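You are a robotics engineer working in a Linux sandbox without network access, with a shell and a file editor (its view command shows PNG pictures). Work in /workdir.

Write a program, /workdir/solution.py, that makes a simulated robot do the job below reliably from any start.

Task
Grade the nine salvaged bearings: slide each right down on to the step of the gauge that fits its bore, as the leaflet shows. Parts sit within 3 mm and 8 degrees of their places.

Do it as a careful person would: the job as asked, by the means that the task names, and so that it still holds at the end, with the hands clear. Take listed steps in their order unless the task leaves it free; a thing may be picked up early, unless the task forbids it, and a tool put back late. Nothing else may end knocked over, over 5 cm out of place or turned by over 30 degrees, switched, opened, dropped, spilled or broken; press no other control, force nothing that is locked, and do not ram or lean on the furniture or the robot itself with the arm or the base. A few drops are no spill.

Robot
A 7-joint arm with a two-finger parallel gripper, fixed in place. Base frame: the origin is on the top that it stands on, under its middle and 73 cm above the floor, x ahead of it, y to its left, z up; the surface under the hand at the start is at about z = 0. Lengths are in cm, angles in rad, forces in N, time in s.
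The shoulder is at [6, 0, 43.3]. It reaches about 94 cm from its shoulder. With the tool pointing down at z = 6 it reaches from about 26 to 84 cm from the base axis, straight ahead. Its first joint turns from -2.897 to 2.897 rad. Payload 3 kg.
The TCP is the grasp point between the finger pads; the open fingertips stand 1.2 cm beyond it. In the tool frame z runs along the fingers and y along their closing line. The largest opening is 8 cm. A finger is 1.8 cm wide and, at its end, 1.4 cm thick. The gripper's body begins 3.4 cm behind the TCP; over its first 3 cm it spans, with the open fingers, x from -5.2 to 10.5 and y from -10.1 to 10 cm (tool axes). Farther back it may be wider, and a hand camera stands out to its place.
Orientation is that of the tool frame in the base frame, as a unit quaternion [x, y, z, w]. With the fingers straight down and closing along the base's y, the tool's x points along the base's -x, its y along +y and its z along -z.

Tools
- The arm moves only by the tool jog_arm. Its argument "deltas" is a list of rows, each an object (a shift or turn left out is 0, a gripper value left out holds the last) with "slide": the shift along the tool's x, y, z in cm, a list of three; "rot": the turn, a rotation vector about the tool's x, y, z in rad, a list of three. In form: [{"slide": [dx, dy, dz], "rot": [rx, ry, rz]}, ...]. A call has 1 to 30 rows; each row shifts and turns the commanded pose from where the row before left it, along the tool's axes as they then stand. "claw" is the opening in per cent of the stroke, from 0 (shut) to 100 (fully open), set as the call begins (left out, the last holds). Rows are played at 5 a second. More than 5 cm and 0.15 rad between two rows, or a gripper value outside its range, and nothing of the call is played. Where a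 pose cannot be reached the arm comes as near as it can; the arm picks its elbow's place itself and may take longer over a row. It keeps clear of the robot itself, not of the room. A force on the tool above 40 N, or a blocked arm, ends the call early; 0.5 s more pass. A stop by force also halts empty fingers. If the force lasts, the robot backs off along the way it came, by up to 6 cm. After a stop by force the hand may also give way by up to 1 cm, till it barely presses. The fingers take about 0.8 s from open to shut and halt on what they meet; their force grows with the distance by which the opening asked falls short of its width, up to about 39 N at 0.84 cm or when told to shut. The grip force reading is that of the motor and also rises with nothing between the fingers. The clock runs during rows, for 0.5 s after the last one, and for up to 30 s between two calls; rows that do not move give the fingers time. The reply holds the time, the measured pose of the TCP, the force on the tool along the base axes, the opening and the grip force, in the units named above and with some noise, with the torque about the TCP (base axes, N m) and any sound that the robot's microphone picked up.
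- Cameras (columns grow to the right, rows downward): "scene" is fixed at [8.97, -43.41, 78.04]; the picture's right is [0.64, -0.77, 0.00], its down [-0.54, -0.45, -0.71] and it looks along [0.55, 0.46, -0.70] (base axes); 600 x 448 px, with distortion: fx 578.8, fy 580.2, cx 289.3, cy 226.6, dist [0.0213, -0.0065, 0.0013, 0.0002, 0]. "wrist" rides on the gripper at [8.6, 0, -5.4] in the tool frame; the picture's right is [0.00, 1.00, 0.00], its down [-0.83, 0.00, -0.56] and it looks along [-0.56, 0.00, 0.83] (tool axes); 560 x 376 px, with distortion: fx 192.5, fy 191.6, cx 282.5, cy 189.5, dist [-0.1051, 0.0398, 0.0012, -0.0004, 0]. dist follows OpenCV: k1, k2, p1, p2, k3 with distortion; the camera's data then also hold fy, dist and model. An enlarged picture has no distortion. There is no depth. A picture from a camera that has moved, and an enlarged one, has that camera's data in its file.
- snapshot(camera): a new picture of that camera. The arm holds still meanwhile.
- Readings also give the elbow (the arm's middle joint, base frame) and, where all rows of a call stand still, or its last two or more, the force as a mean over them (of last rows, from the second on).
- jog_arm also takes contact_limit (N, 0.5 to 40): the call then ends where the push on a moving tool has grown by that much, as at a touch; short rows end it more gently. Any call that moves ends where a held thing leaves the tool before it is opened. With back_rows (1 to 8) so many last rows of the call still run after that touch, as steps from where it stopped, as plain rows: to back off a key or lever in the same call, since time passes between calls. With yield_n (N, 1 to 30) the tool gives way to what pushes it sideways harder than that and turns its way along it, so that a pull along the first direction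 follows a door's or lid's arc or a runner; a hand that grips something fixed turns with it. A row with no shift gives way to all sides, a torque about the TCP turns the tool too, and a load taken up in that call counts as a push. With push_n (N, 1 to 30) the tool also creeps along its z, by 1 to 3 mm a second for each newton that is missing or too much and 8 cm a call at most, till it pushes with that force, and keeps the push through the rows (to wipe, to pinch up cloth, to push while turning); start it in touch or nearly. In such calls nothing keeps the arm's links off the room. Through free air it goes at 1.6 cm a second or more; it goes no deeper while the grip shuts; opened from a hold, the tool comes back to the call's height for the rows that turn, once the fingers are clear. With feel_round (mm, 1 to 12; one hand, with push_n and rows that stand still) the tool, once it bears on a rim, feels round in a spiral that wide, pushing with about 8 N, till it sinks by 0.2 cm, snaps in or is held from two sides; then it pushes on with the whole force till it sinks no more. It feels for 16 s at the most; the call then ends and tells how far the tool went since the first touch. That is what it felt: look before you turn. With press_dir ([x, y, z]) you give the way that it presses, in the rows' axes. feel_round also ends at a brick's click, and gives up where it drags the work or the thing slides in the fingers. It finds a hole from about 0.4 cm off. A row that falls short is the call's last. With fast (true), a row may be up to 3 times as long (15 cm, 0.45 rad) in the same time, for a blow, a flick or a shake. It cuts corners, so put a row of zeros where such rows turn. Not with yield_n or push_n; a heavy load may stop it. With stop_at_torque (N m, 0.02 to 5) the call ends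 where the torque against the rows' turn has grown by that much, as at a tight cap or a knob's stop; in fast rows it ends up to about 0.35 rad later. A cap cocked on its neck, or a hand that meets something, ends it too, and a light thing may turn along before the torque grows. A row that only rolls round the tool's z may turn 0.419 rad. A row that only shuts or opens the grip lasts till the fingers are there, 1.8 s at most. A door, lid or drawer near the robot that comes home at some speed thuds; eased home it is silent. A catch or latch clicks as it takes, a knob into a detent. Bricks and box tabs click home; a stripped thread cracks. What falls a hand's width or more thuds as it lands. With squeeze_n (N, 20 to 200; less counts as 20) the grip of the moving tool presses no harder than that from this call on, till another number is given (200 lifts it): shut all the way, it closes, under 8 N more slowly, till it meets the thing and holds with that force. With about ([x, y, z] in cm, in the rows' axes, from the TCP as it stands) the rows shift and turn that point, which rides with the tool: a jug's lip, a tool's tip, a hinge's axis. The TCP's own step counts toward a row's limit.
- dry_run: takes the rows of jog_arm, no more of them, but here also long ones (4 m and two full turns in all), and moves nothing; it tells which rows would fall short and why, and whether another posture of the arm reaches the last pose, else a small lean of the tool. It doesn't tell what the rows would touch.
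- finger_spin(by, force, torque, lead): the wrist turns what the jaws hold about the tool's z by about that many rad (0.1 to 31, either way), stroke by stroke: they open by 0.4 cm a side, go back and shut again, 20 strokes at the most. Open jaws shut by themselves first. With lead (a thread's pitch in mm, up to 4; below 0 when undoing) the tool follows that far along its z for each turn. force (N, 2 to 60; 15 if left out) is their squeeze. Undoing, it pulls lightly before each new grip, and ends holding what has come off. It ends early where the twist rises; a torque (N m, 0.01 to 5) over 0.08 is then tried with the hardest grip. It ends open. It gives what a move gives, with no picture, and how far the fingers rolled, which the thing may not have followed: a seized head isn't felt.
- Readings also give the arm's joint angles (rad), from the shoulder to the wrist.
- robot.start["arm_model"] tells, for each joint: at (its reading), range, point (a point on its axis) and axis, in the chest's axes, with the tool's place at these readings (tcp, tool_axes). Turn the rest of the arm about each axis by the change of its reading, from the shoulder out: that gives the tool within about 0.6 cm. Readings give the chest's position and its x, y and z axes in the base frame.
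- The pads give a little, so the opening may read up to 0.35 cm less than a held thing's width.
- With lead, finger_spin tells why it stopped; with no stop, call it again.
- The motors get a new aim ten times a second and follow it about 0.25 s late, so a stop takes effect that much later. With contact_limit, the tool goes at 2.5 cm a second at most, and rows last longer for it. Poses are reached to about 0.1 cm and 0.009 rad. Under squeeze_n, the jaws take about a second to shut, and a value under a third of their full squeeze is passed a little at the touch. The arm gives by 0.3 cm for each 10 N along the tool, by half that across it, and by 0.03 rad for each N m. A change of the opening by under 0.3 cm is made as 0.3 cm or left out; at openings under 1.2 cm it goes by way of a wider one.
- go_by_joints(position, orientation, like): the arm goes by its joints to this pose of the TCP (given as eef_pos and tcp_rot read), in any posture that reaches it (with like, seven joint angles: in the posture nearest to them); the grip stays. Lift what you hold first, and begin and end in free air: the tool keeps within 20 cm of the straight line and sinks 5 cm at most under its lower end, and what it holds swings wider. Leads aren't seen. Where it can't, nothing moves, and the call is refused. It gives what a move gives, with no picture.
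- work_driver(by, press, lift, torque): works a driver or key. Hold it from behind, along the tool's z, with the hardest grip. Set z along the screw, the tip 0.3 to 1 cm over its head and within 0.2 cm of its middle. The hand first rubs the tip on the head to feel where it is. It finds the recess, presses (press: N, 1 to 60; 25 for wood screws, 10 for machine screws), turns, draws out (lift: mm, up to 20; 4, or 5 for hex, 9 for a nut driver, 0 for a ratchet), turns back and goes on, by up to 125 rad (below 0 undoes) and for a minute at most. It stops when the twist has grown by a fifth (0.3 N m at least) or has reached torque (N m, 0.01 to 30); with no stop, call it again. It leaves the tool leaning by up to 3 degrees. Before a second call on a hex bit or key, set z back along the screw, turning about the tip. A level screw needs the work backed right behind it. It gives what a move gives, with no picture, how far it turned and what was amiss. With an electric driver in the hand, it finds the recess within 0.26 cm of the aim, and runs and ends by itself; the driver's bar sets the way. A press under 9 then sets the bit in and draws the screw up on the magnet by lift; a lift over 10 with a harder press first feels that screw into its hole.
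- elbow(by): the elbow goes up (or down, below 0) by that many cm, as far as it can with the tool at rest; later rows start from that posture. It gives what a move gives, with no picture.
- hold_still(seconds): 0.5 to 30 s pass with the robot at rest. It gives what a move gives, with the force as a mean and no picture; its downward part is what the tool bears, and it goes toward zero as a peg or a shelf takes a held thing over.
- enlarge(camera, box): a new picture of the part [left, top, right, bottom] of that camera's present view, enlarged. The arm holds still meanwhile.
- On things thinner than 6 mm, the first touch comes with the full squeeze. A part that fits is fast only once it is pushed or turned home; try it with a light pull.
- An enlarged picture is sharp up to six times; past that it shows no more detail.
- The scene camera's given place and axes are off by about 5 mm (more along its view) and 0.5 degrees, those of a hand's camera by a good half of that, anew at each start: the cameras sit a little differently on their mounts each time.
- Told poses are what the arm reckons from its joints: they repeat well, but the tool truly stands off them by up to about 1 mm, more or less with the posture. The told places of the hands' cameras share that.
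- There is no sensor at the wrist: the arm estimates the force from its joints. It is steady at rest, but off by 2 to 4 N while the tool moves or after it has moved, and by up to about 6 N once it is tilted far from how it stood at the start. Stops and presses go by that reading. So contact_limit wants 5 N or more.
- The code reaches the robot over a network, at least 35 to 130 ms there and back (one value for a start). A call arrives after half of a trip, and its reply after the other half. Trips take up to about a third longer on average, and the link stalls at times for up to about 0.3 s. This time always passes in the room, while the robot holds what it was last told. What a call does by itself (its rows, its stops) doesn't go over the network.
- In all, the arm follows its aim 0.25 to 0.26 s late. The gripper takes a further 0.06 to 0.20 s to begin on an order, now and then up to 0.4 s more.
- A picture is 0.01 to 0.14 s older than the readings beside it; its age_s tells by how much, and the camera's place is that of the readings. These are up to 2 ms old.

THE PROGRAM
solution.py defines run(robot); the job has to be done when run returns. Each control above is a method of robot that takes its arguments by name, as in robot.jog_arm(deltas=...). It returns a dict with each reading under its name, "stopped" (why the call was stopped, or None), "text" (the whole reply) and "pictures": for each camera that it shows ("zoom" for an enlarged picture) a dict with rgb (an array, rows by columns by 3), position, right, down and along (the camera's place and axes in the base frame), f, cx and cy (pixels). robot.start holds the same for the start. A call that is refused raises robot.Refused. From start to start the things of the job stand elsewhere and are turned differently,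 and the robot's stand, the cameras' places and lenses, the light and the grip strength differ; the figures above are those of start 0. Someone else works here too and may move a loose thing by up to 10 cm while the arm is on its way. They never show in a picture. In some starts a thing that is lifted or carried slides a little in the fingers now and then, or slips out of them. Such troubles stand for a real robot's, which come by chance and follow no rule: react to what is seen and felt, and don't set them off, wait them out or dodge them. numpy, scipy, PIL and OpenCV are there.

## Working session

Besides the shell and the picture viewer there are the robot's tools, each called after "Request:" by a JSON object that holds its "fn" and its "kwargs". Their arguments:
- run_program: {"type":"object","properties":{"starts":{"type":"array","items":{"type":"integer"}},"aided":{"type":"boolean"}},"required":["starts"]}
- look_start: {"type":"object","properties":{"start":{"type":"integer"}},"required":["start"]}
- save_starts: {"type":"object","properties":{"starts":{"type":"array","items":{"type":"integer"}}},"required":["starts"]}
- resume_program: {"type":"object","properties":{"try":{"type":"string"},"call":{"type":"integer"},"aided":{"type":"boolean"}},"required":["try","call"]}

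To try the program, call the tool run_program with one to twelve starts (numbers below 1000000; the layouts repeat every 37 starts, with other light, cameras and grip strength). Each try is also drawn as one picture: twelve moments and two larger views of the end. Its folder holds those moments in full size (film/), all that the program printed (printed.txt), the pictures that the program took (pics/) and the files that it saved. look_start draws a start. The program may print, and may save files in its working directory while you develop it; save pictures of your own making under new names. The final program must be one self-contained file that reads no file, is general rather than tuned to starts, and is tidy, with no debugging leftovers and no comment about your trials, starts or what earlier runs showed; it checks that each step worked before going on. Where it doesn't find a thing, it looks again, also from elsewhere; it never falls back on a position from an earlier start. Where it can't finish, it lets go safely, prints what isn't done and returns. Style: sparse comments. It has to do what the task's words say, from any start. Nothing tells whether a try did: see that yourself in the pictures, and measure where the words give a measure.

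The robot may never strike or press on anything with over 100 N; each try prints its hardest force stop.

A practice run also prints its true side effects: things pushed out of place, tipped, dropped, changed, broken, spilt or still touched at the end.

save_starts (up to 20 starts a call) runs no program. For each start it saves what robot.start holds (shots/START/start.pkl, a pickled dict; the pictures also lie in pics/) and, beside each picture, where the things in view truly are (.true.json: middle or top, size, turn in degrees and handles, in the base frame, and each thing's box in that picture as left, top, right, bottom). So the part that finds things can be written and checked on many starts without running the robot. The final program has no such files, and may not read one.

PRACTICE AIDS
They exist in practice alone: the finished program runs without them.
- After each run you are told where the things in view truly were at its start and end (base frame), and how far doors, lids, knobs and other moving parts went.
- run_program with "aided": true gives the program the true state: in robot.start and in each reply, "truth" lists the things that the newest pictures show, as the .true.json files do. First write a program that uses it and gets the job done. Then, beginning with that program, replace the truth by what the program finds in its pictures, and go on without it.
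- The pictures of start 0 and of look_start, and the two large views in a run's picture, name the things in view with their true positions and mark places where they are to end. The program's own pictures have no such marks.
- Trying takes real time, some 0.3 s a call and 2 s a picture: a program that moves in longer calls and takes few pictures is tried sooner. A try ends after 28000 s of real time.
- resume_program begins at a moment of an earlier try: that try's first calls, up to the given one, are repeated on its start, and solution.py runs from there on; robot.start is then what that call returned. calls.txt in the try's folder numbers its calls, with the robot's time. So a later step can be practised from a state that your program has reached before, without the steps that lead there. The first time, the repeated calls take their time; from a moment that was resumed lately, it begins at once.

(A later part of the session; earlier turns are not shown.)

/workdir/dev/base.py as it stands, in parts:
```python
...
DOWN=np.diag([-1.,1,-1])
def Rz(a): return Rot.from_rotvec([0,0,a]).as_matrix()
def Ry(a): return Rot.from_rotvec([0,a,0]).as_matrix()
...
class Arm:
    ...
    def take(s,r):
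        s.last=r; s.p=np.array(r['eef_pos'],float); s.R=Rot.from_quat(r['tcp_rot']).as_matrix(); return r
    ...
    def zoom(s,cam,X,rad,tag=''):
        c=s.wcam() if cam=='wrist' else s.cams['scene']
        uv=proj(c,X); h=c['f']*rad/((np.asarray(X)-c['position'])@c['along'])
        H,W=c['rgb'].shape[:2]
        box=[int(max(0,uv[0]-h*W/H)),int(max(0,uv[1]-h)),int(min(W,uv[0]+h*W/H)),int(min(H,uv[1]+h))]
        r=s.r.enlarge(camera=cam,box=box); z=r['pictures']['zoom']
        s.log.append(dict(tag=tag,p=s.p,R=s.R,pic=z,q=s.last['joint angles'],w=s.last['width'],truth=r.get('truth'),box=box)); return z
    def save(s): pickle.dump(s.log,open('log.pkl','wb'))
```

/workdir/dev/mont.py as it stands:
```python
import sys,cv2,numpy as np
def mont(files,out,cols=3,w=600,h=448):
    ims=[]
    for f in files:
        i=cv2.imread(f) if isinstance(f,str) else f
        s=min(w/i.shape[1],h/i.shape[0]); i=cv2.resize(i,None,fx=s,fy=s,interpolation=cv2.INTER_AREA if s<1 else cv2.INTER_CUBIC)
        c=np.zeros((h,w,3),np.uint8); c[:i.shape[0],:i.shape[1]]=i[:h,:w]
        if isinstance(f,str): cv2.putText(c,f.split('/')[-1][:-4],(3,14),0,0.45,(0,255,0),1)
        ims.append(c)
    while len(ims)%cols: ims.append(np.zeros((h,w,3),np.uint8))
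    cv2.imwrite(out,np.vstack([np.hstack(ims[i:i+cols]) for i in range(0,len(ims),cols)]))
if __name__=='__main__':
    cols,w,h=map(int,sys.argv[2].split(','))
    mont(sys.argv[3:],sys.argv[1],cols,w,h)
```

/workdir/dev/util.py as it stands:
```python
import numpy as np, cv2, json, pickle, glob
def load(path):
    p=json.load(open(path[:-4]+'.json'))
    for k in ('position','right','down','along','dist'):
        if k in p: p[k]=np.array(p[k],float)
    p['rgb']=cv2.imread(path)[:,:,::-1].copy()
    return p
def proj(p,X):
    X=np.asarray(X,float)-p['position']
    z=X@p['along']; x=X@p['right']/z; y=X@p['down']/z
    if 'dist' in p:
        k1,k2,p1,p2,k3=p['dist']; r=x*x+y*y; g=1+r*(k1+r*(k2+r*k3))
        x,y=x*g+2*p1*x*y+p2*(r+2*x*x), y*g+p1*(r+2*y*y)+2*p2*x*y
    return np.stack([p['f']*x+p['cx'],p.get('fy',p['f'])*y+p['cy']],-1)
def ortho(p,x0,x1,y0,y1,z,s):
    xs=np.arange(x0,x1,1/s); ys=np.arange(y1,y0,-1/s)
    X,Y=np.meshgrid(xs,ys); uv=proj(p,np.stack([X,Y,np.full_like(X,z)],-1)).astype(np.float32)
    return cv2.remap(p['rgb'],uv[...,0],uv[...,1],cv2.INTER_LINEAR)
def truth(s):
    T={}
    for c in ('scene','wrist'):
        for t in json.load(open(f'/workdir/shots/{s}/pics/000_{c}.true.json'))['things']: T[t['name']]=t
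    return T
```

Request:
{"fn": "run_program", "kwargs": {"starts": [0]}}

```text
start 0: the program ran to its end; ended at 13 s after 12 calls; force stops 0; side effects: none; picture: runs/006_start0/film.png
truly, at the start (base frame, cm): large black bearing middle [79.2, 17.6, 1.9], turned 161.0 degrees; medium red bearing middle [84.5, 4.5, 1.8], turned 0.0 degrees; small blue bearing middle [41.2, -0.8, 1.7], turned 36.0 degrees; large red bearing middle [31.4, 1.4, 2.0], turned -26.0 degrees; medium blue bearing middle [40.3, 11.1, 1.8], turned 164.0 degrees; small black bearing middle [74.2, 2.1, 1.7], turned 151.0 degrees; large blue bearing middle [72.4, -8.2, 1.9], turned 20.0 degrees; medium black bearing middle [27.7, 12.0, 1.8], turned 75.0 degrees; small red bearing middle [40.5, 4.5, 1.6], turned 0.0 degrees; bearing gauge middle [58.0, 6.5, 5.3], turned 0.0 degrees; leaflet middle [53.0, 34.2, 13.3], turned -6.0 degrees; bearing board middle [58.0, 5.0, 0.6], turned 0.0 degrees
truly, at the end (base frame, cm): medium red bearing middle [84.5, 4.5, 1.8], turned 0.0 degrees; small blue bearing middle [41.2, -0.8, 1.7], turned 36.0 degrees; large red bearing middle [31.4, 1.4, 2.0], turned -26.0 degrees; medium blue bearing middle [40.3, 11.1, 1.8], turned 164.0 degrees; small black bearing middle [74.2, 2.1, 1.7], turned 151.0 degrees; large blue bearing middle [72.4, -8.2, 1.9], turned 20.0 degrees; medium black bearing middle [27.7, 12.0, 1.8], turned 75.0 degrees; small red bearing middle [40.5, 4.5, 1.6], turned 0.0 degrees; bearing gauge middle [58.0, 6.5, 5.3], turned 0.0 degrees; bearing board middle [58.0, 5.0, 0.6], turned 0.0 degrees
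time_s: 1.9
eef_pos: [44.99, -12.04, 32.05]
tcp_rot: [0.39, 0.853, -0.315, -0.144]
force: [0.9, 0.9, -0.5]
ft_torque: [-0.09, 0.35, 0.05]
width: 8.0
grasp_force: 0.1
joint angles: [-0.017, 0.037, -0.068, 2.337, -0.497, 1.335, 1.031]
elbow: [15.41, -0.69, 74.61]
chest position: [-0.0, -0.02, 43.29]
chest axes: [[1.0, -0.0001, 0.0], [0.0001, 1.0, 0.0], [0.0, 0.0, 1.0]]
time_s: 6.4
eef_pos: [45.0, -12.05, 31.98]
tcp_rot: [-0.328, 0.879, -0.12, -0.324]
force: [-0.7, -0.8, -0.1]
ft_torque: [0.07, 0.09, -0.02]
width: 4.0
grasp_force: 0.0
joint angles: [-0.038, 0.037, -0.047, 2.337, -0.497, 1.333, -0.541]
elbow: [15.42, -0.81, 74.59]
chest position: [-0.0, -0.02, 43.29]
chest axes: [[1.0, 0.0, 0.0], [0.0, 1.0, 0.0], [0.0, 0.0, 1.0]]
time_s: 11.4
eef_pos: [44.99, -12.02, 31.98]
tcp_rot: [0.878, 0.328, -0.327, 0.122]
force: [0.2, -0.8, -0.5]
ft_torque: [0.02, 0.27, -0.06]
width: 4.0
grasp_force: 0.0
joint angles: [-1.738, -1.208, 1.543, 2.33, 0.555, 1.372, 1.689]
elbow: [18.99, 27.69, 54.7]
chest position: [-0.0, -0.02, 43.29]
chest axes: [[1.0, -0.0001, 0.0], [0.0001, 1.0, 0.0], [0.0, 0.0, 1.0]]
```

```bash
cd /workdir/dev; python3 -c "
from util import *
L=pickle.load(open('../runs/006_start0/log.pkl','rb'))
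def view(l,ax,a0,a1,z0,z1,s,step):
    A,Z=np.meshgrid(np.arange(a0,a1,1/s),np.arange(z0,z1,1/s))
    X=l['p']+A[...,None]*l['R'][:,ax]+Z[...,None]*l['R'][:,2]
    uv=proj(l['pic'],X).astype(np.float32)
    o=cv2.remap(l['pic']['rgb'],uv[...,0],uv[...,1],cv2.INTER_CUBIC)[:,:,::-1].copy()
    o=(255*(o/255.)**0.7).astype(np.uint8)
    for v in range(int(a0),int(a1)+1):
        if v%step==0: cv2.line(o,(int((v-a0)*s),0),(int((v-a0)*s),999),(0,255,0) if v==0 else (200,150,0),1); cv2.putText(o,str(v),(int((v-a0)*s),12),0,.4,(0,0,255))
    for v in range(int(z0),int(z1)+1):
        if v%step==0: cv2.line(o,(0,int((v-z0)*s)),(999,int((v-z0)*s)),(0,255,0) if v==0 else (200,150,0),1); cv2.putText(o,str(v),(0,int((v-z0)*s)),0,.4,(0,0,255))
    return o
a=np.hstack([view(L[0],0,-8,12,-12,3,40,1),view(L[2],1,-12,12,-12,3,40,1)])
b=np.hstack([view(L[1],0,-20,20,-30,3,20,5),view(L[3],1,-24,24,-30,3,20,5)])
cv2.imwrite('/tmp/m.png',np.vstack([a,b]))
"
```

```text
(no output)
```

View /tmp/m.png

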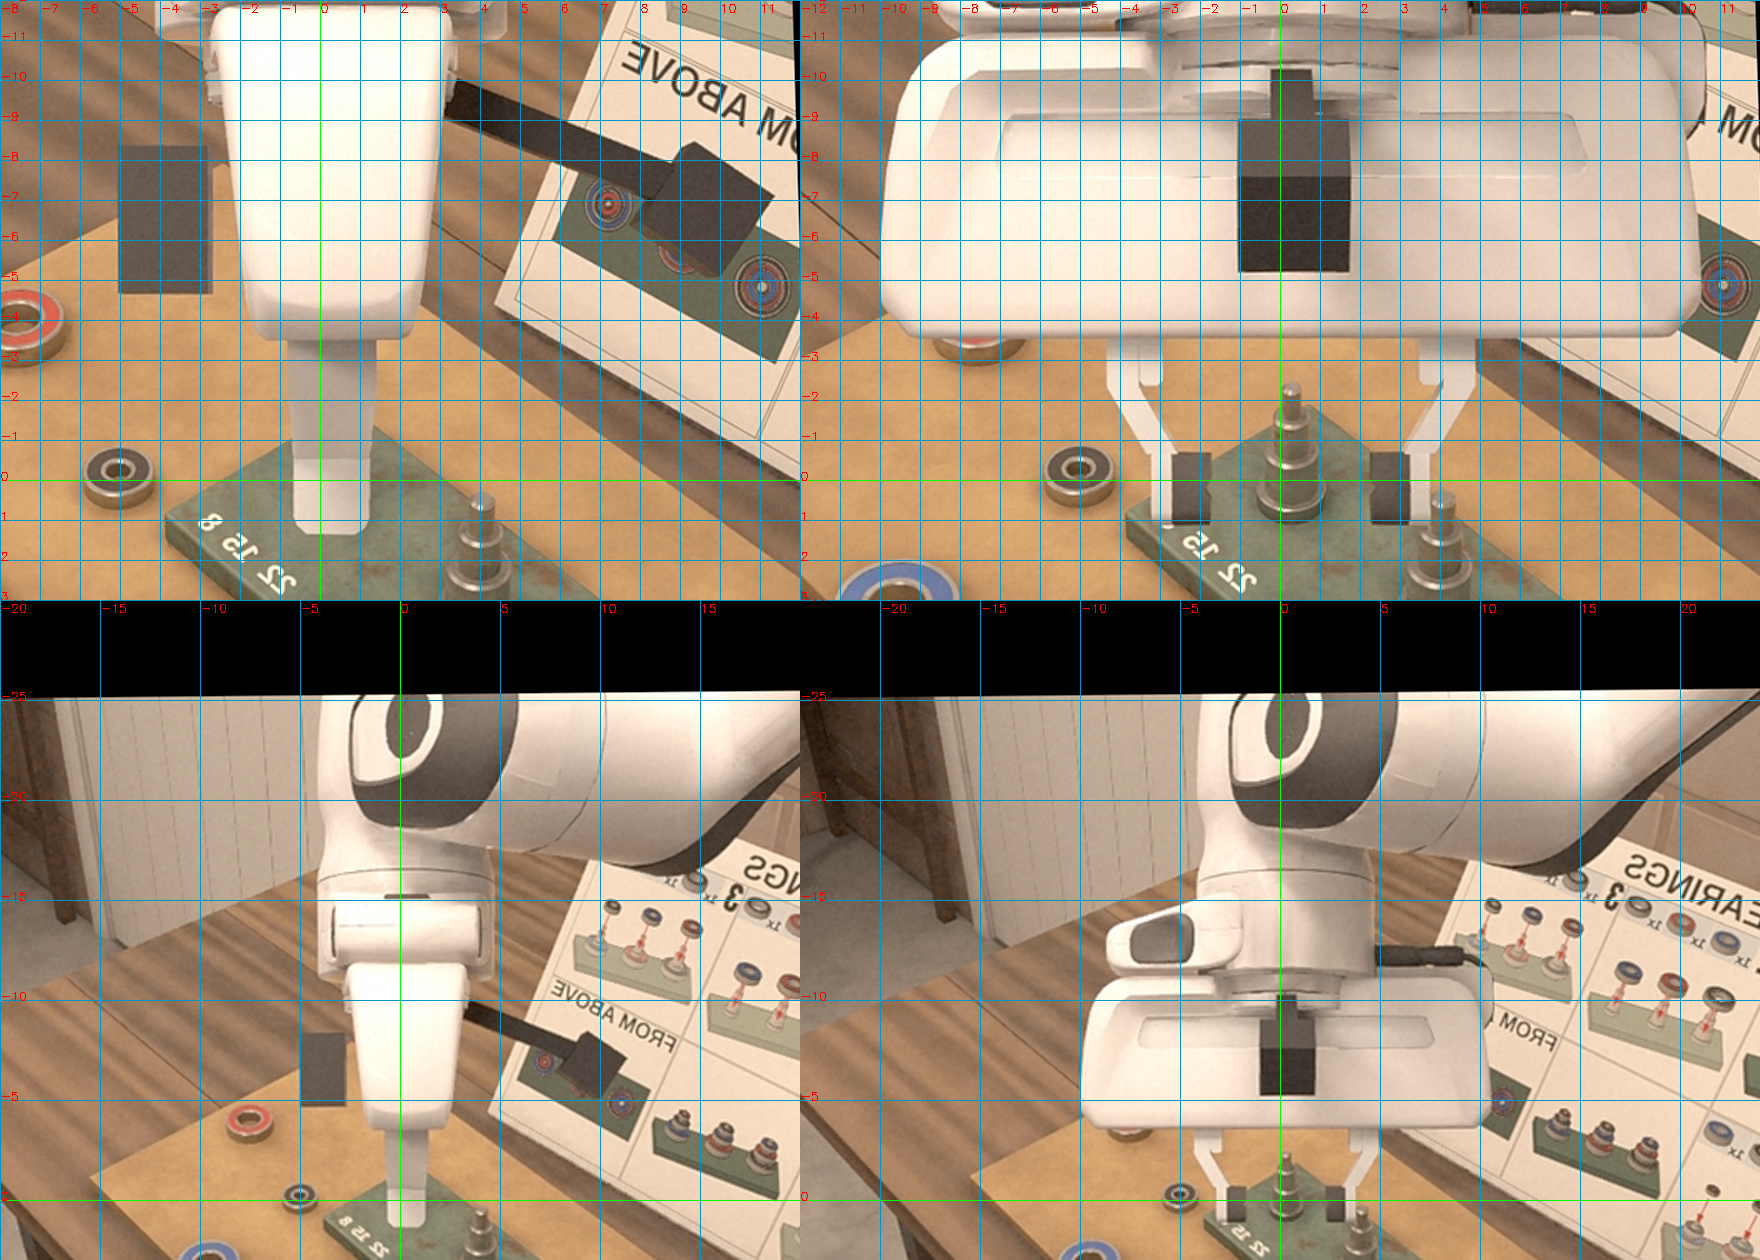

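```bash
cd /workdir/dev; cat > fitmodel.py <<'E'
from util import *
from scipy.optimize import least_squares
from scipy.spatial.transform import Rotation as Rot
np.set_printoptions(precision=3,suppress=True,linewidth=150)
L=pickle.load(open('../runs/005_start0/log.pkl','rb'))
def corr(p,m):
    M=np.stack([p['right'],p['down'],p['along']],1); q=dict(p)
    M2=M@Rot.from_rotvec(m[3:6]).as_matrix()
    q.update(position=p['position']+M@m[:3],right=M2[:,0],down=M2[:,1],along=M2[:,2]); return q
def rect(l,c,m=np.zeros(6),s=80):
    p=corr(l['pic'],m); v=np.array(c)-p['position']; v[2]=0; v/=np.linalg.norm(v); u=np.cross(v,[0,0,1])
    A,Z=np.meshgrid(np.arange(-2.5,2.5,1/s),np.arange(10,2,-1/s))
    X=np.array([c[0],c[1],0])+A[...,None]*u+Z[...,None]*np.array([0,0,1])
    uv=proj(p,X).astype(np.float32)
    o=cv2.remap(p['rgb'],uv[...,0],uv[...,1],cv2.INTER_CUBIC)[:,:,::-1].copy()
    for z in np.arange(2,10,.5): cv2.line(o,(0,int((10-z)*s)),(40,int((10-z)*s)),(0,255,0),1); cv2.putText(o,str(z),(0,int((10-z)*s)),0,.4,(0,255,0))
    for a in np.arange(-2,2.1,.5): cv2.line(o,(int((a+2.5)*s),0),(int((a+2.5)*s),30),(0,255,0),1)
    return o
if __name__=='__main__':
    cv2.imwrite('/tmp/m.png',np.hstack([rect(L[12+i],[x,7.7,6]) for i,x in enumerate((50,58,66))]))
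E
python3 fitmodel.py
```

```text
(no output)
```

View /tmp/m.png

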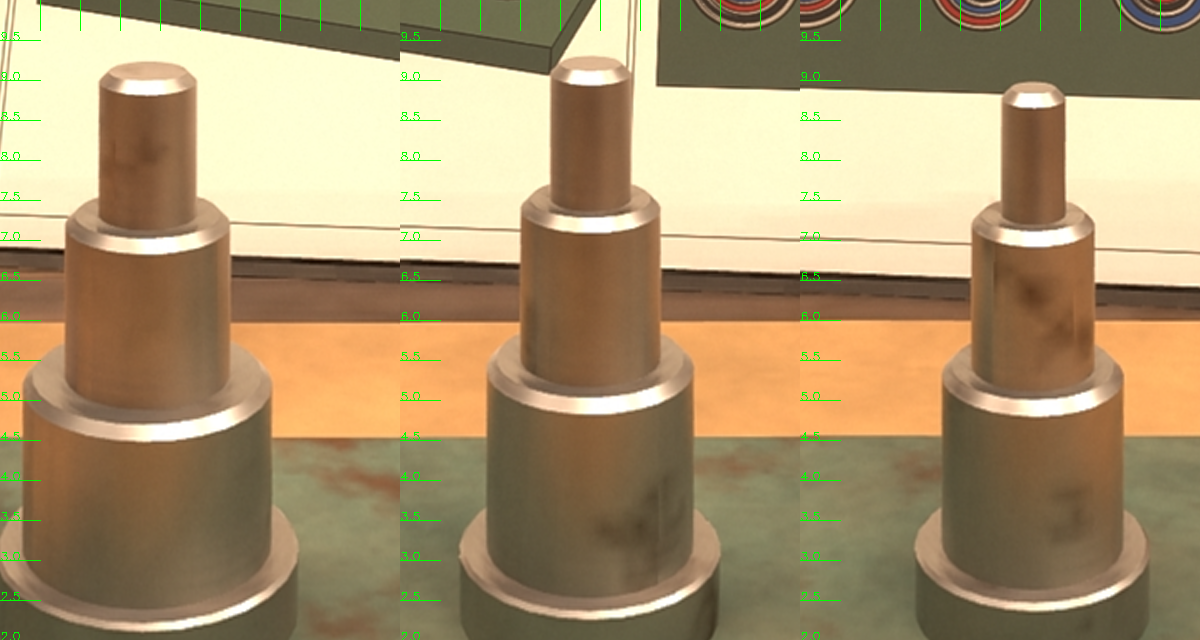

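```bash
cd /workdir/dev; cat > fit2.py <<'E'
from fitmodel import *
import sys
def edges(img,uv,nrm,reach,sig=None):
    t=np.arange(-reach-1,reach+1.01,0.5)
    P=(uv[:,None,:]+t[None,:,None]*nrm[:,None,:]).astype(np.float32)
    v=cv2.remap(img,P[...,0],P[...,1],cv2.INTER_LINEAR,borderMode=cv2.BORDER_REPLICATE)
    g=np.linalg.norm(v[:,2:]-v[:,:-2],axis=2); t=t[1:-1]
    pk=(g[:,1:-1]>=g[:,:-2])&(g[:,1:-1]>g[:,2:])
    sc=np.where(pk,g[:,1:-1],0)*np.exp(-.5*(t[1:-1]/(reach*.6))**2)
    i=sc.argmax(1)+1; k=np.arange(len(i)); a,b,c=g[k,i-1],g[k,i],g[k,i+1]
    off=t[i]+0.25*(a-c)/np.minimum(a-2*b+c,-1e-6)
    H,W=img.shape[:2]
    ok=(sc.max(1)>0)&(uv[:,0]>3)&(uv[:,0]<W-4)&(uv[:,1]>3)&(uv[:,1]<H-4)
    return off,np.where(ok,b,0)
R0=np.array([[1.8,1.5,1.0,.6],[1.55,1.25,.85,.5],[1.4,1.1,.75,.4]])
Z0=np.array([[3.3,5.4,7.4,9.2],[3.3,5.6,7.6,9.3],[3.3,5.5,7.4,9.0]])
def unpack(x):
    return dict(m=x[:6],xy=x[6:12].reshape(3,2),R=R0+x[12:24].reshape(3,4),Z=Z0+x[24:36].reshape(3,4),ch=x[36:40],cz=x[40:44],sh=x[44:].reshape(-1,3))
th=np.linspace(0,2*np.pi,48,endpoint=False); U=np.stack([np.cos(th),np.sin(th),0*th],1)
def pts(P,k):
    c=np.r_[P['xy'][k],0]; out=[]
    for j in range(4):
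        out.append(c+(P['R'][k,j]-P['ch'][j])*U+[0,0,P['Z'][k,j]])
        out.append(c+P['R'][k,j]*U+[0,0,P['Z'][k,j]-P['cz'][j]])
    return np.concatenate(out)
def visible(P,k,X,cam):
    c=P['xy'][k]; d=cam-X; vis=np.ones(len(X),bool)
    for j in range(4):
        for z in np.linspace(P['Z'][k,j]-2 if j else 2.5,P['Z'][k,j]-.1,12):
            t=(z-X[:,2])/d[:,2]; q=X[:,:2]+t[:,None]*d[:,:2]
            vis&=~((t>0.002)&(np.linalg.norm(q-c,axis=1)<P['R'][k,j]+(.03 if 1 else 0))&(z>X[:,2]+.16))
    n=np.tile(U,(8,1)); dn=d/np.linalg.norm(d,axis=1)[:,None]
    low=np.repeat(np.arange(8)%2==1,48)
    f=((n+[0,0,1])*dn).sum(1)/1.414
    vis&=np.where(low,f>.3,(f>.3)|(f<-.05))
    return vis
V=L[:18]
x=np.r_[np.zeros(6),50,7.5,58,7.5,66,7.5,np.zeros(24),.07,.14,.14,.12,.07,.14,.14,.12,np.zeros(3*len(V))]
imgs=[cv2.GaussianBlur(l['pic']['rgb'].astype(np.float32),(0,0),.7) for l in V]
def cam(i,P):
    p=corr(V[i]['pic'],P['m']); p['position']=p['position']+P['sh'][i]; return p
shift=np.zeros((len(V),2))
for it,reach in enumerate((3,3,3,2,2,2)):
    P=unpack(x); obs=[]
    for i,l in enumerate(V):
        k=i%3; p=cam(i,P); X=pts(P,k); vis=visible(P,k,X,p['position'])
        uv=proj(p,X); T=np.tile(np.cross([0,0,1],U),(8,1)); t=proj(p,X+.01*T)-uv; n=np.stack([t[:,1],-t[:,0]],1); n/=np.linalg.norm(n,axis=1)[:,None]
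        if it==0:
            gx=cv2.Sobel(imgs[i],-1,1,0); gy=cv2.Sobel(imgs[i],-1,0,1); best=(-1,)
            for dx in range(-25,26):
                for dy in range(-25,26):
                    q=np.round(uv[vis]+[dx,dy]).astype(int); q[:,0]=q[:,0].clip(0,559); q[:,1]=q[:,1].clip(0,374)
                    s=np.sqrt(np.linalg.norm(gx[q[:,1],q[:,0]]*n[vis,:1]+gy[q[:,1],q[:,0]]*n[vis,1:],axis=1)).sum()
                    if s>best[0]: best=(s,dx,dy)
            uv=uv+best[1:]; print(i,best[1:],end='; ')
        off,st=edges(imgs[i],uv,n,reach); ok=vis&(st>10)
        obs.append((ok,uv[ok]+off[ok,None]*n[ok],n[ok]))
    def res(x):
        P=unpack(x)
        r=[((proj(cam(i,P),pts(P,i%3)[ok])-e)*n).sum(1) for i,(ok,e,n) in enumerate(obs)]
        return np.concatenate(r+[P['sh'].ravel()/.015,[(P['Z'][1,3]-9.3)*3]])
    s=least_squares(res,x,loss='soft_l1',f_scale=.5); x=s.x
    print('\nrms',np.median(np.abs(s.fun)),len(s.fun))
for k,v in unpack(x).items(): print(k,v)
P=unpack(x); ims=[]
for i in (0,4,8,9,13,17):
    o=cv2.resize(V[i]['pic']['rgb'][:,140:420,::-1],None,fx=2,fy=2); p=cam(i,P); X=pts(P,i%3); 
    for u in proj(p,X[visible(P,i%3,X,p['position'])]): cv2.circle(o,(int((u[0]-140)*2+1),int(u[1]*2+1)),1,(255,0,0),-1)
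    ims.append(o)
cv2.imwrite('/tmp/m.png',np.hstack([ims[0],ims[2],ims[4]]))
np.save('m005.npy',P['m'])
E
time python3 fit2.py
```

```text
0 (-23, -18); 1 (-23, 4); 2 (-21, 23); 3 (-24, -24); 4 (-25, 0); 5 (-20, 21); 6 (25, -20); 7 (5, -24); 8 (-22, -24); 9 (23, -20); 10 (6, -23); 11 (-24, -23); 12 (25, 0); 13 (6, 0); 14 (-18, 0); 15 (6, -25); 16 (-16, -14); 17 (-25, 4); 
rms 0.7982142453620605 3951

rms 0.5248318821508049 4284

rms 0.4396244980650432 4475

rms 0.28557721214481063 4187

rms 0.24033601186143164 4256

rms 0.2161096516193097 4377
m [-0.005  0.08   0.442  0.008 -0.005 -0.001]
xy [[49.486  6.951]
 [57.987  6.941]
 [66.477  6.966]]
R [[1.756 1.472 0.977 0.582]
 [1.51  1.224 0.827 0.481]
 [1.361 1.077 0.73  0.383]]
Z [[3.523 5.511 7.401 9.091]
 [3.538 5.72  7.608 9.197]
 [3.526 5.612 7.401 8.891]]
ch [0.019 0.117 0.116 0.116]
cz [0.103 0.132 0.131 0.129]
sh [[-0.018 -0.001  0.029]
 [-0.015 -0.031  0.003]
 [-0.    -0.005  0.001]
 [ 0.007 -0.006  0.001]
 [ 0.019 -0.005 -0.   ]
 [ 0.062  0.006  0.016]
 [ 0.005  0.02  -0.01 ]
 [-0.001  0.006 -0.006]
 [ 0.001  0.034 -0.007]
 [-0.077 -0.053  0.042]
 [ 0.021 -0.001  0.547]
 [-0.075 -0.023  0.012]
 [ 0.002 -0.    -0.01 ]
 [-0.001  0.001 -0.   ]
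 [-0.021 -0.002 -0.009]
 [ 0.003  0.009 -0.004]
 [-0.007  0.011 -0.008]
 [ 0.012  0.001 -0.004]]
real	0m36.982s
user	0m46.512s
sys	0m0.365s
```

View /tmp/m.png

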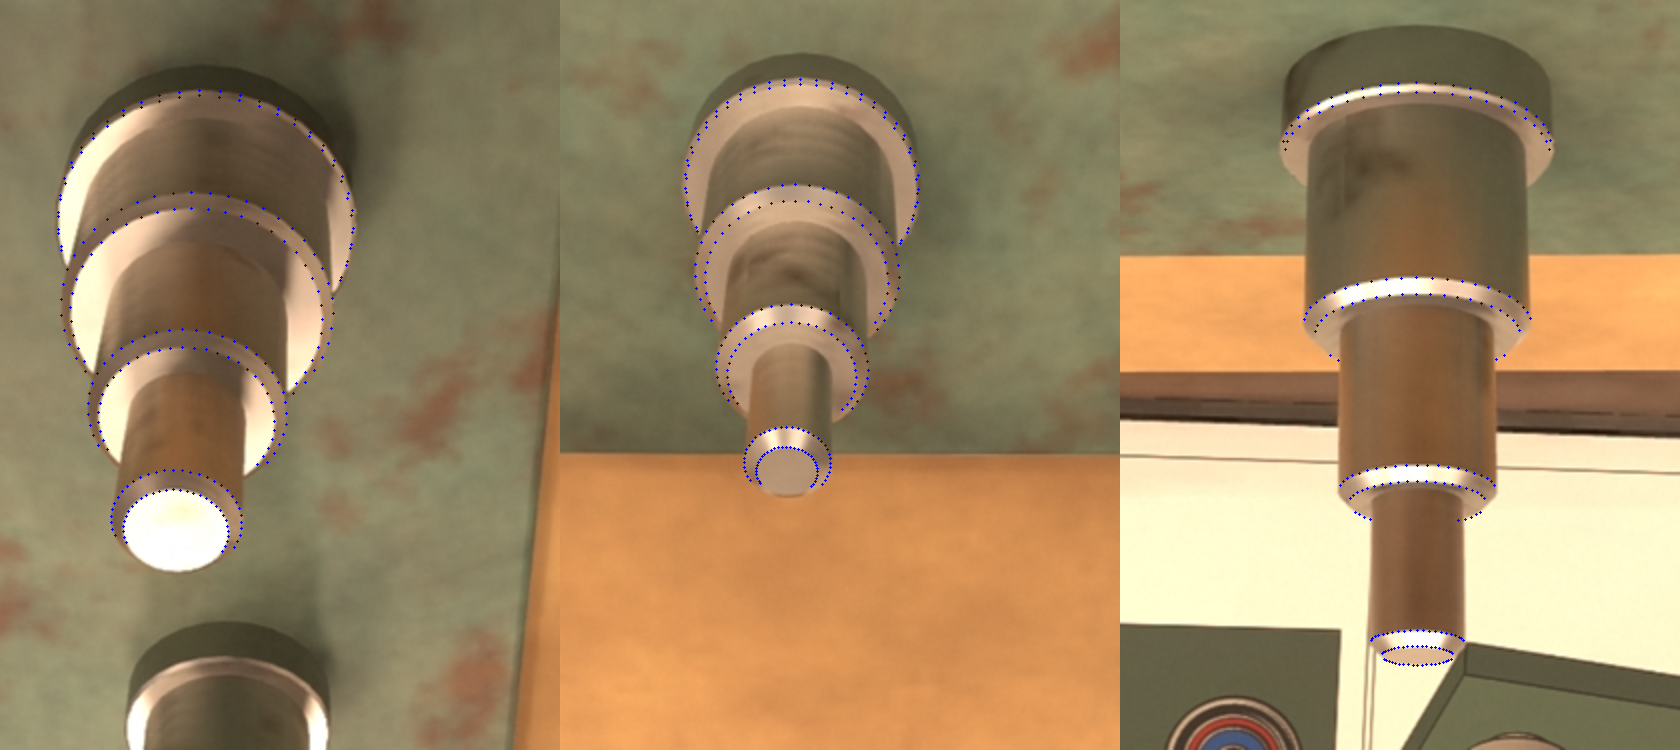

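```bash
cd /workdir/dev; cat > fit3.py <<'E'
from fitmodel import *
exec(open('fit2.py').read().split('R0=')[0].split('import sys')[1])
m=np.load('m005.npy'); T=truth(0)
th=np.linspace(0,2*np.pi,120,endpoint=False); U=np.stack([np.cos(th),np.sin(th),0*th],1)
bore={'large black':3.0,'large red':2.5,'large blue':2.2,'medium red':2.0,'medium blue':1.7,'medium black':1.5,'small blue':1.2,'small black':1.0,'small red':.8}
for l in L[18:]:
    t=T[l['tag']]; p=corr(l['pic'],m); img=cv2.GaussianBlur(p['rgb'].astype(np.float32),(0,0),.7)
    Ro=t['size'][0]/2; Ri=bore[l['tag'][:-8]]/2; z=1.2+t['size'][2]; w=Ro-Ri
    x=np.array([t['centre'][0],t['centre'][1],Ro-.05,Ro-.2*w,Ri+.2*w,Ri+.05])
    def pts(x): return np.concatenate([[x[0],x[1],z]+r*U for r in x[2:]])
    for reach in (6,4,3,2,2):
        X=pts(x); uv=proj(p,X); tt=proj(p,X+.01*np.tile(np.cross([0,0,1],U),(4,1)))-uv; n=np.stack([tt[:,1],-tt[:,0]],1); n/=np.linalg.norm(n,axis=1)[:,None]
        off,st=edges(img,uv,n,reach); ok=st>8; e=uv+off[:,None]*n
        s=least_squares(lambda x:((proj(p,pts(x))-e)*n).sum(1)[ok],x,loss='soft_l1',f_scale=.5); x=s.x
    mid=np.array([x[0],x[1],z])+(x[3]+x[4])/2*U; q=proj(p,mid).astype(int)
    print(l['tag'][:-8].ljust(13),x[:2]-t['centre'][:2],Ro,Ri,x[2:],'d',np.array([Ro-x[2],Ro-x[3],x[4]-Ri,x[5]-Ri]),'frac',np.array([Ro-x[3],x[4]-Ri])/w,'%.2f'%np.median(np.abs(s.fun)),np.median(p['rgb'][q[:,1],q[:,0]],0))
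E
python3 fit3.py
cd /workdir; cat dev/base.py > solution.py; cat >> solution.py <<'E'
def run(robot):
    a=Arm(robot); C=[a.p.copy(),a.R.copy()]
    def mv(p,R,step=4.5,pad=0,**k):
        rows=a.rows(p,R,step,p0=C[0],R0=C[1])+[{}]*pad; C[0]=np.array(p,float); C[1]=R
        r=a.take(robot.jog_arm(deltas=rows,**k))
        print(np.round(p,2),'err',np.round(a.p-p,2),'F',r['force'],'T',r['ft_torque'],'w',r['width'],r['grasp_force'],r['stopped'],[k for k in r if k not in robot.start and not k.startswith('joints')])
        return r
    def tr(n):
        r=robot.snapshot(camera='wrist')
        for t in r['truth']:
            if t['name'].startswith(n): print('    truth',t['name'],t['centre'],t['tilt'])
    R=Rz(0.8)@DOWN
    b=np.array([31.4,1.4,1.2+1.2+.4])
    mv(b+[0,0,10],R); mv(b,R,2); mv(b,R,pad=5,claw=0); tr('large red'); mv(b+[0,0,12],R); tr('large red')
    a.zoom('wrist',a.p+[0,0,-.7],3,'hand')
    P=np.array([58,7,0.])
    mv(P+[0,0,14],R); mv(P+[0,0,11.5],R); a.zoom('wrist',P+[0,0,9],4,'hover'); tr('large red')
    for z in (9,7.5,7.0,6.7,6.4,6.1,5.9,5.7,5.5,5.3):
        r=mv(P+[0,0,z],R,1,contact_limit=15); tr('large red')
        if r['stopped']: print(r['text']); break
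    r=a.take(robot.jog_arm(deltas=[{}]*4,claw=80)); print(r['text']); tr('large red')
    a.zoom('scene',P+[0,0,6],6,'s')
    r=a.take(robot.jog_arm(deltas=[{'slide':[0,0,-2]}]*4));  tr('large red')
    a.save()
E
```

```text
large black   [-0.053 -0.046] 2.75 1.5 [2.65  2.453 1.732 1.534] d [0.1   0.297 0.232 0.034] frac [0.238 0.185] 0.10 [102.5  82.   69. ]
medium red    [-0.062 -0.059] 2.1 1.0 [2.012 1.846 1.21  1.043] d [0.088 0.254 0.21  0.043] frac [0.231 0.191] 0.09 [212.   98.   77.5]
small blue    [-0.046 -0.045] 1.6 0.6 [1.518 1.376 0.795 0.652] d [0.082 0.224 0.195 0.052] frac [0.224 0.195] 0.08 [ 91.5 100.  139. ]
large red     [-0.051 -0.039] 2.6 1.25 [2.5   2.288 1.503 1.289] d [0.1   0.312 0.253 0.039] frac [0.231 0.188] 0.10 [184.   67.5  51.5]
medium blue   [-0.049 -0.019] 2.0 0.85 [1.913 1.741 1.071 0.898] d [0.087 0.259 0.221 0.048] frac [0.225 0.192] 0.09 [ 88. 100. 144.]
small black   [-0.072 -0.04 ] 1.5 0.5 [1.418 1.272 0.697 0.551] d [0.082 0.228 0.197 0.051] frac [0.228 0.197] 0.08 [116.  93.  77.]
large blue    [-0.062 -0.069] 2.5 1.1 [2.404 2.178 1.367 1.14 ] d [0.096 0.322 0.267 0.04 ] frac [0.23 0.19] 0.10 [109.  112.  143.5]
medium black  [-0.043 -0.037] 1.75 0.75 [1.667 1.524 0.944 0.801] d [0.083 0.226 0.194 0.051] frac [0.226 0.194] 0.08 [77. 62. 52.]
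small red     [-0.053 -0.025] 1.2 0.4 [1.123 1.02  0.558 0.455] d [0.077 0.18  0.158 0.055] frac [0.225 0.197] 0.10 [210.  75.  56.]
```

Request:
{"fn": "run_program", "kwargs": {"starts": [0], "aided": true}}

```text
start 0: the program ran to its end; ended at 26 s after 36 calls; force stops 0; side effects: none; picture: runs/007_start0/film.png
truly, at the start (base frame, cm): large black bearing middle [79.2, 17.6, 1.9], turned 161.0 degrees; medium red bearing middle [84.5, 4.5, 1.8], turned 0.0 degrees; small blue bearing middle [41.2, -0.8, 1.7], turned 36.0 degrees; large red bearing middle [31.4, 1.4, 2.0], turned -26.0 degrees; medium blue bearing middle [40.3, 11.1, 1.8], turned 164.0 degrees; small black bearing middle [74.2, 2.1, 1.7], turned 151.0 degrees; large blue bearing middle [72.4, -8.2, 1.9], turned 20.0 degrees; medium black bearing middle [27.7, 12.0, 1.8], turned 75.0 degrees; small red bearing middle [40.5, 4.5, 1.6], turned 0.0 degrees; bearing gauge middle [58.0, 6.5, 5.3], turned 0.0 degrees; leaflet middle [53.0, 34.2, 13.3], turned -6.0 degrees; bearing board middle [58.0, 5.0, 0.6], turned 0.0 degrees
truly, at the end (base frame, cm): large black bearing middle [79.2, 17.6, 1.9], turned 161.0 degrees; medium red bearing middle [84.5, 4.5, 1.8], turned 0.0 degrees; small blue bearing middle [41.2, -0.8, 1.7], turned 36.0 degrees; large red bearing middle [58.0, 7.0, 4.4], turned -26.0 degrees; medium blue bearing middle [40.3, 11.1, 1.8], turned 164.0 degrees; small black bearing middle [74.2, 2.1, 1.7], turned 151.0 degrees; large blue bearing middle [72.4, -8.2, 1.9], turned 20.0 degrees; medium black bearing middle [27.7, 12.0, 1.8], turned 75.0 degrees; small red bearing middle [40.5, 4.5, 1.6], turned 0.0 degrees; bearing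 gauge middle [58.0, 6.5, 5.3], turned 0.0 degrees; bearing board middle [58.0, 5.0, 0.6], turned 0.0 degrees; leaflet middle [53.0, 34.2, 13.3], turned -6.0 degrees
 None ['mean force']
    truth large red bearing [31.4, 1.4, 2.0] 0
[31.4  1.4 14.8] err [0.01 0.01 0.01] F [-0.2, 0.7, 0.1] T [-0.11, 0.13, -0.02] w 5.13 38.8 None []
    truth large red bearing [31.4, 1.4, 14.0] 0
[58.  7. 14.] err [-0.02 -0.07 -0.04] F [-1.1, -0.1, -1.0] T [-0.08, -0.07, -0.05] w 5.13 38.8 None []
[58.   7.  11.5] err [ 0.01 -0.03  0.05] F [-0.3, 0.4, -0.1] T [-0.21, 0.06, -0.06] w 5.13 39.0 None []
    truth large red bearing [58.0, 7.0, 10.7] 0
[58.  7.  9.] err [-0.03  0.03 -0.01] F [-0.9, -0.6, 0.0] T [-0.05, 0.02, -0.03] w 5.13 39.1 None []
    truth large red bearing [58.0, 7.0, 8.2] 0
[58.   7.   7.5] err [0.03 0.04 0.06] F [-0.9, 1.3, 0.8] T [-0.24, -0.03, -0.05] w 5.13 38.7 None []
    truth large red bearing [58.0, 7.0, 6.7] 0
[58.  7.  7.] err [ 0.01 -0.02  0.02] F [-2.2, 0.8, 0.5] T [-0.11, -0.05, 0.0] w 5.13 38.4 None []
    truth large red bearing [58.0, 7.0, 6.3] 0
[58.   7.   6.7] err [0.05 0.   0.02] F [-1.7, 0.6, 0.9] T [-0.11, -0.06, -0.02] w 5.13 38.7 None []
    truth large red bearing [58.0, 7.0, 6.0] 0
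[58.   7.   6.4] err [ 0.02 -0.02  0.05] F [-1.4, 0.5, 0.9] T [-0.09, 0.0, 0.0] w 5.13 38.8 None []
    truth large red bearing [58.0, 7.0, 5.7] 0
[58.   7.   6.1] err [ 0.04 -0.01  0.02] F [-1.6, 0.5, 0.7] T [-0.1, -0.12, -0.02] w 5.13 38.8 None []
    truth large red bearing [58.0, 7.0, 5.4] 0
[58.   7.   5.9] err [0.02 0.   0.07] F [-1.6, 0.6, 1.0] T [-0.09, -0.14, -0.01] w 5.13 38.7 None []
    truth large red bearing [58.0, 7.0, 5.2] 0
[58.   7.   5.7] err [0.02 0.04 0.16] F [-3.8, 0.7, 6.1] T [-0.05, -0.16, -0.05] w 5.13 38.7 None []
    truth large red bearing [58.0, 7.0, 5.1] 0
[58.   7.   5.5] err [0.02 0.03 0.36] F [-3.6, 0.3, 9.6] T [-0.07, -0.15, -0.03] w 5.13 39.1 None []
    truth large red bearing [58.0, 7.0, 5.1] 0
[58.   7.   5.3] err [0.03 0.03 0.56] F [-6.0, 0.6, 14.8] T [-0.11, -0.18, -0.04] w 5.13 39.0 None []
    truth large red bearing [58.0, 7.0, 5.1] 0
time_s: 24.1
eef_pos: [58.02, 7.04, 5.87]
tcp_rot: [-0.39, 0.921, -0.001, 0.004]
force: [-0.8, 0.3, 1.8]
mean force: [-0.94, 0.35, 1.83]
ft_torque: [-0.11, -0.02, -0.07]
width: 6.44
grasp_force: 0.0
joint angles: [-2.094, -1.018, 2.342, 2.089, 1.319, 0.677, -1.496]
elbow: [26.09, 22.99, 54.99]
joints allow a turn about the tool's z of: [3.491, -2.443]
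chest position: [-0.0, -0.02, 43.29]
chest axes: [[1.0, 0.0, 0.0], [0.0, 1.0, 0.0], [0.0, 0.0, 1.0]]
    truth large red bearing [58.0, 7.0, 4.4] 0
    truth large red bearing [58.0, 7.0, 4.4] 0
```

```bash
cd /workdir; head -8 runs/007_start0/printed.txt; head -c 1500 runs/007_start0/calls.txt; python3 dev/mont.py /tmp/m2.png 3,560,400 runs/007_start0/pics/*zoom.png
```

```text
[31.4  1.4 12.8] err [-0.05 -0.02 -0.05] F [-1.7, 1.1, 0.8] T [-0.17, -0.16, -0.11] w 8.0 0.1 None []
[31.4  1.4  2.8] err [-0.02  0.02 -0.05] F [-1.0, 1.3, 1.3] T [-0.19, -0.03, 0.04] w 8.0 0.2 None []
[31.4  1.4  2.8] err [-0.01  0.02 -0.06] F [-1.1, 1.1, 2.0] T [-0.18, -0.04, 0.01] w 5.13 39.1 None ['mean force']
    truth large red bearing [31.4, 1.4, 2.0] 0
[31.4  1.4 14.8] err [0.01 0.01 0.01] F [-0.2, 0.7, 0.1] T [-0.11, 0.13, -0.02] w 5.13 38.8 None []
    truth large red bearing [31.4, 1.4, 14.0] 0
[58.  7. 14.] err [-0.02 -0.07 -0.04] F [-1.1, -0.1, -1.0] T [-0.08, -0.07, -0.05] w 5.13 38.8 None []
[58.   7.  11.5] err [ 0.01 -0.03  0.05] F [-0.3, 0.4, -0.1] T [-0.21, 0.06, -0.06] w 5.13 39.0 None []
1 4.3 s jog_arm
2 5.9 s jog_arm
3 8.1 s jog_arm
4 8.1 s snapshot
5 9.4 s jog_arm
6 9.4 s snapshot
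7 9.4 s enlarge
8 11.4 s jog_arm
9 12.2 s jog_arm
10 12.2 s enlarge
11 12.2 s snapshot
12 13.8 s jog_arm
13 13.8 s snapshot
14 15.0 s jog_arm
15 15.1 s snapshot
16 15.8 s jog_arm
17 15.8 s snapshot
18 16.6 s jog_arm
19 16.6 s snapshot
20 17.4 s jog_arm
21 17.4 s snapshot
22 18.2 s jog_arm
23 18.2 s snapshot
24 19.0 s jog_arm
25 19.1 s snapshot
26 19.8 s jog_arm
27 19.9 s snapshot
28 20.6 s jog_arm
29 20.7 s snapshot
30 21.4 s jog_arm
31 21.5 s snapshot
32 24.1 s jog_arm
33 24.1 s snapshot
34 24.1 s enlarge
35 25.5 s jog_arm
36 25.5 s snapshot
```

View /workdir/runs/007_start0/film.png

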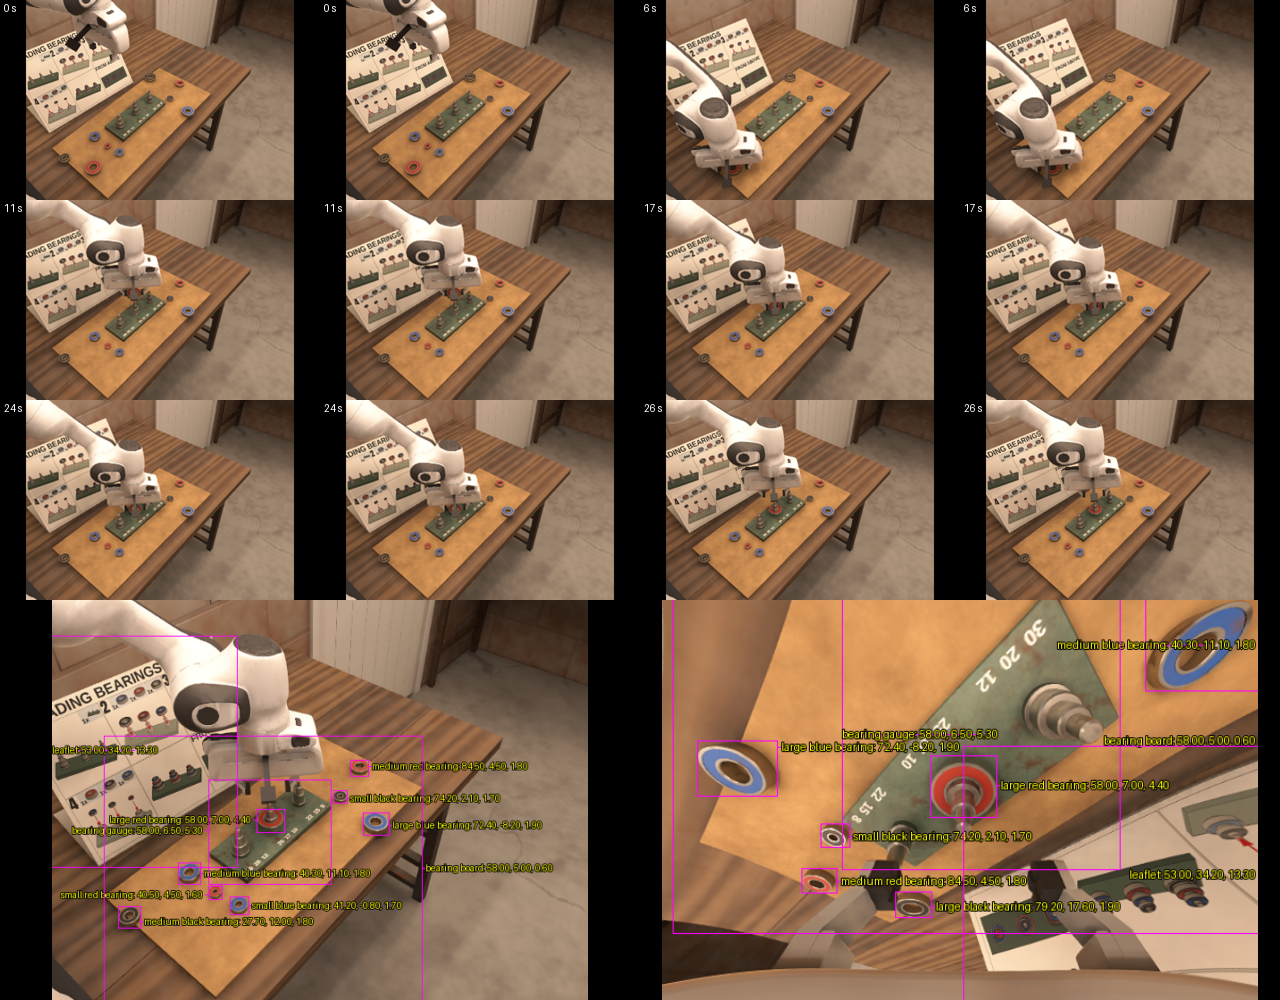

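View /tmp/m2.png

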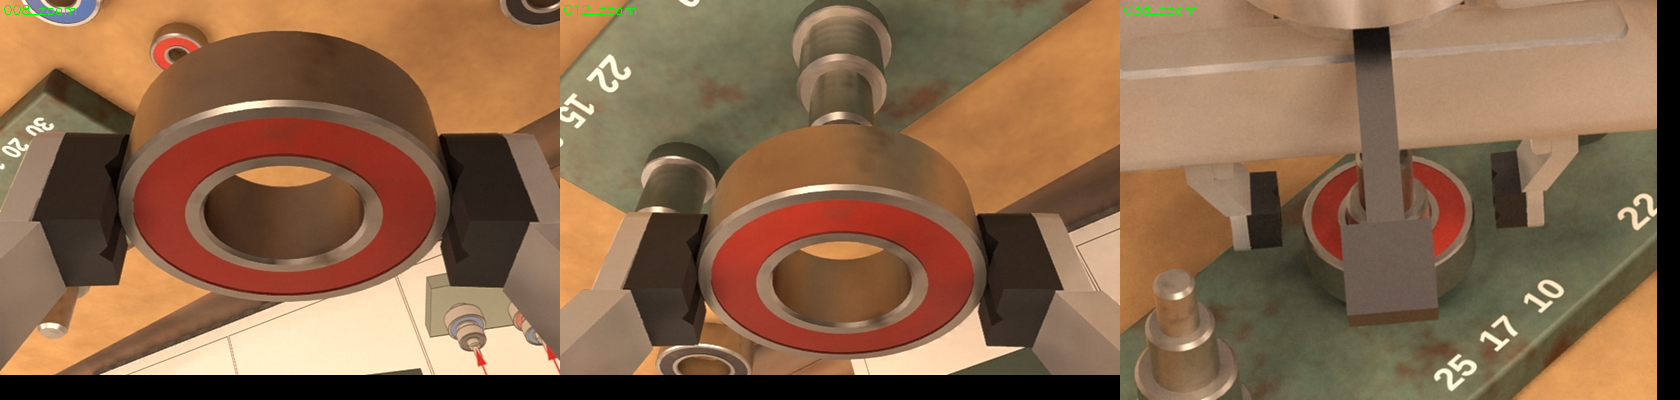

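```bash
cd /workdir; cat > dev/kin.py <<'E'
class Kin:
    def __init__(s,m,chest):
        s.at=np.array(m['at']); s.lo,s.hi=np.array(m['range']).T
        s.point=np.array(m['point'])+chest; s.axis=np.array(m['axis']); s.axis/=np.linalg.norm(s.axis,axis=1)[:,None]
        s.tcp=np.array(m['tcp'])+chest; s.tool=Rot.from_matrix(np.array(m['tool_axes']).T).as_matrix()
    def fk(s,q):
        n=len(q); R=np.tile(np.eye(3),(n,1,1)); t=np.zeros((n,3)); P=[];A=[]
        for j in range(7):
            P.append(R@s.point[j]+t); A.append(R@s.axis[j])
            R=R@Rot.from_rotvec((q[:,j]-s.at[j])[:,None]*s.axis[j]).as_matrix()
            t=P[-1]-R@s.point[j]
        return R@s.tcp+t,R@s.tool,np.stack(P,1),np.stack(A,1)
    def ik(s,p,R,q,n=40,w3=1.):
        q=q.copy()
        for i in range(n):
            pp,RR,P,A=s.fk(q)
            e=np.c_[p-pp,20*Rot.from_matrix(R@RR.transpose(0,2,1)).as_rotvec(),-w3*q[:,2]]
            J=np.concatenate([np.cross(A,pp[:,None]-P),20*A,np.tile(w3*np.eye(7)[2][:,None],(len(q),1,1))],2)
            d=np.linalg.solve(J@J.transpose(0,2,1)+.3*np.eye(7),J@e[...,None])[...,0]
            d*=np.minimum(1,.4/np.abs(d).max(1).clip(1e-9))[:,None]
            q=np.clip(q+d,s.lo+.02,s.hi-.02)
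        return q,np.linalg.norm(e[:,:6],axis=1)
E
cat dev/base.py dev/kin.py > solution.py; cat >> solution.py <<'E'
def run(robot):
    np.set_printoptions(precision=2,suppress=True,linewidth=200)
    a=Arm(robot); C=[a.p.copy(),a.R.copy()]
    K=Kin(robot.start['arm_model'],np.array(robot.start['chest position']))
    def mv(p,R,step=4.5,pad=0,**k):
        rows=a.rows(p,R,step,p0=C[0],R0=C[1])+[{}]*pad; C[0]=np.array(p,float); C[1]=R
        r=a.take(robot.jog_arm(deltas=rows,**k))
        print('  ',r['time_s'],np.round(p,2),'err',np.round(a.p-p,2),'F',r['force'],r['stopped'],np.array(r['joint angles']),np.array(r['elbow']),[k for k in r if k not in robot.start and not k.startswith('joints')])
        return r
    def gj(p,R,q7):
        q,e=K.ik(np.array([p],float),R[None],np.array([[np.arctan2(p[1],p[0]-6),.3,0,2.2,0,.7,q7]]))
        try: r=a.take(robot.go_by_joints(position=[float(v) for v in p],orientation=list(Rot.from_matrix(R).as_quat()),like=list(q[0])))
        except robot.Refused as x: print('refused',x); return
        C[0]=np.array(p,float); C[1]=R
        print('gj',r['time_s'],np.array(p),q[0],e,np.array(r['joint angles']),a.p-p, K.fk(np.array([r['joint angles']]))[0][0]-a.p)
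    R=Rz(0.8)@DOWN
    gj([31.4,1.4,14],R,-.8); mv([31.4,1.4,8],R,2); mv([31.4,1.4,5],R,2); mv([31.4,1.4,14],R,2); mv([50,1.4,20],R)
    R=Rz(np.pi)@Ry(.0)@DOWN
    gj([28,0,18],R,-3); mv([28,0,5],R,2); mv([28,0,18],R,2)
    R=Ry(.6)@DOWN
    gj([27,-2,18],R,0); mv([27,-2,9],R,2); mv([21,-2,4],R,2);  mv([27,-2,9],R,2); mv([27,-2,18],R,2); mv([50,-2,25],DOWN)
    R=Ry(-.65)@Rz(np.pi)@DOWN
    gj([78,0,15],R,-3); mv([86,0,9],R,2); mv([88,0,5],R,1); mv([90,0,4],R,1); mv([91,0,4],R,1); mv([92,0,4],R,1); mv([80,0,12],R,2)
    R=Rz(-np.pi/2)@Ry(.68)@DOWN
    gj([58,7,20],R,1.5); mv([58,7,12],R,2); mv([58,7,20],R,2)
    R=Rz(np.pi/2)@Ry(.68)@DOWN
    gj([58,0,20],R,-1.5); mv([58,0,12],R,2)
E
```

```text
(no output)
```

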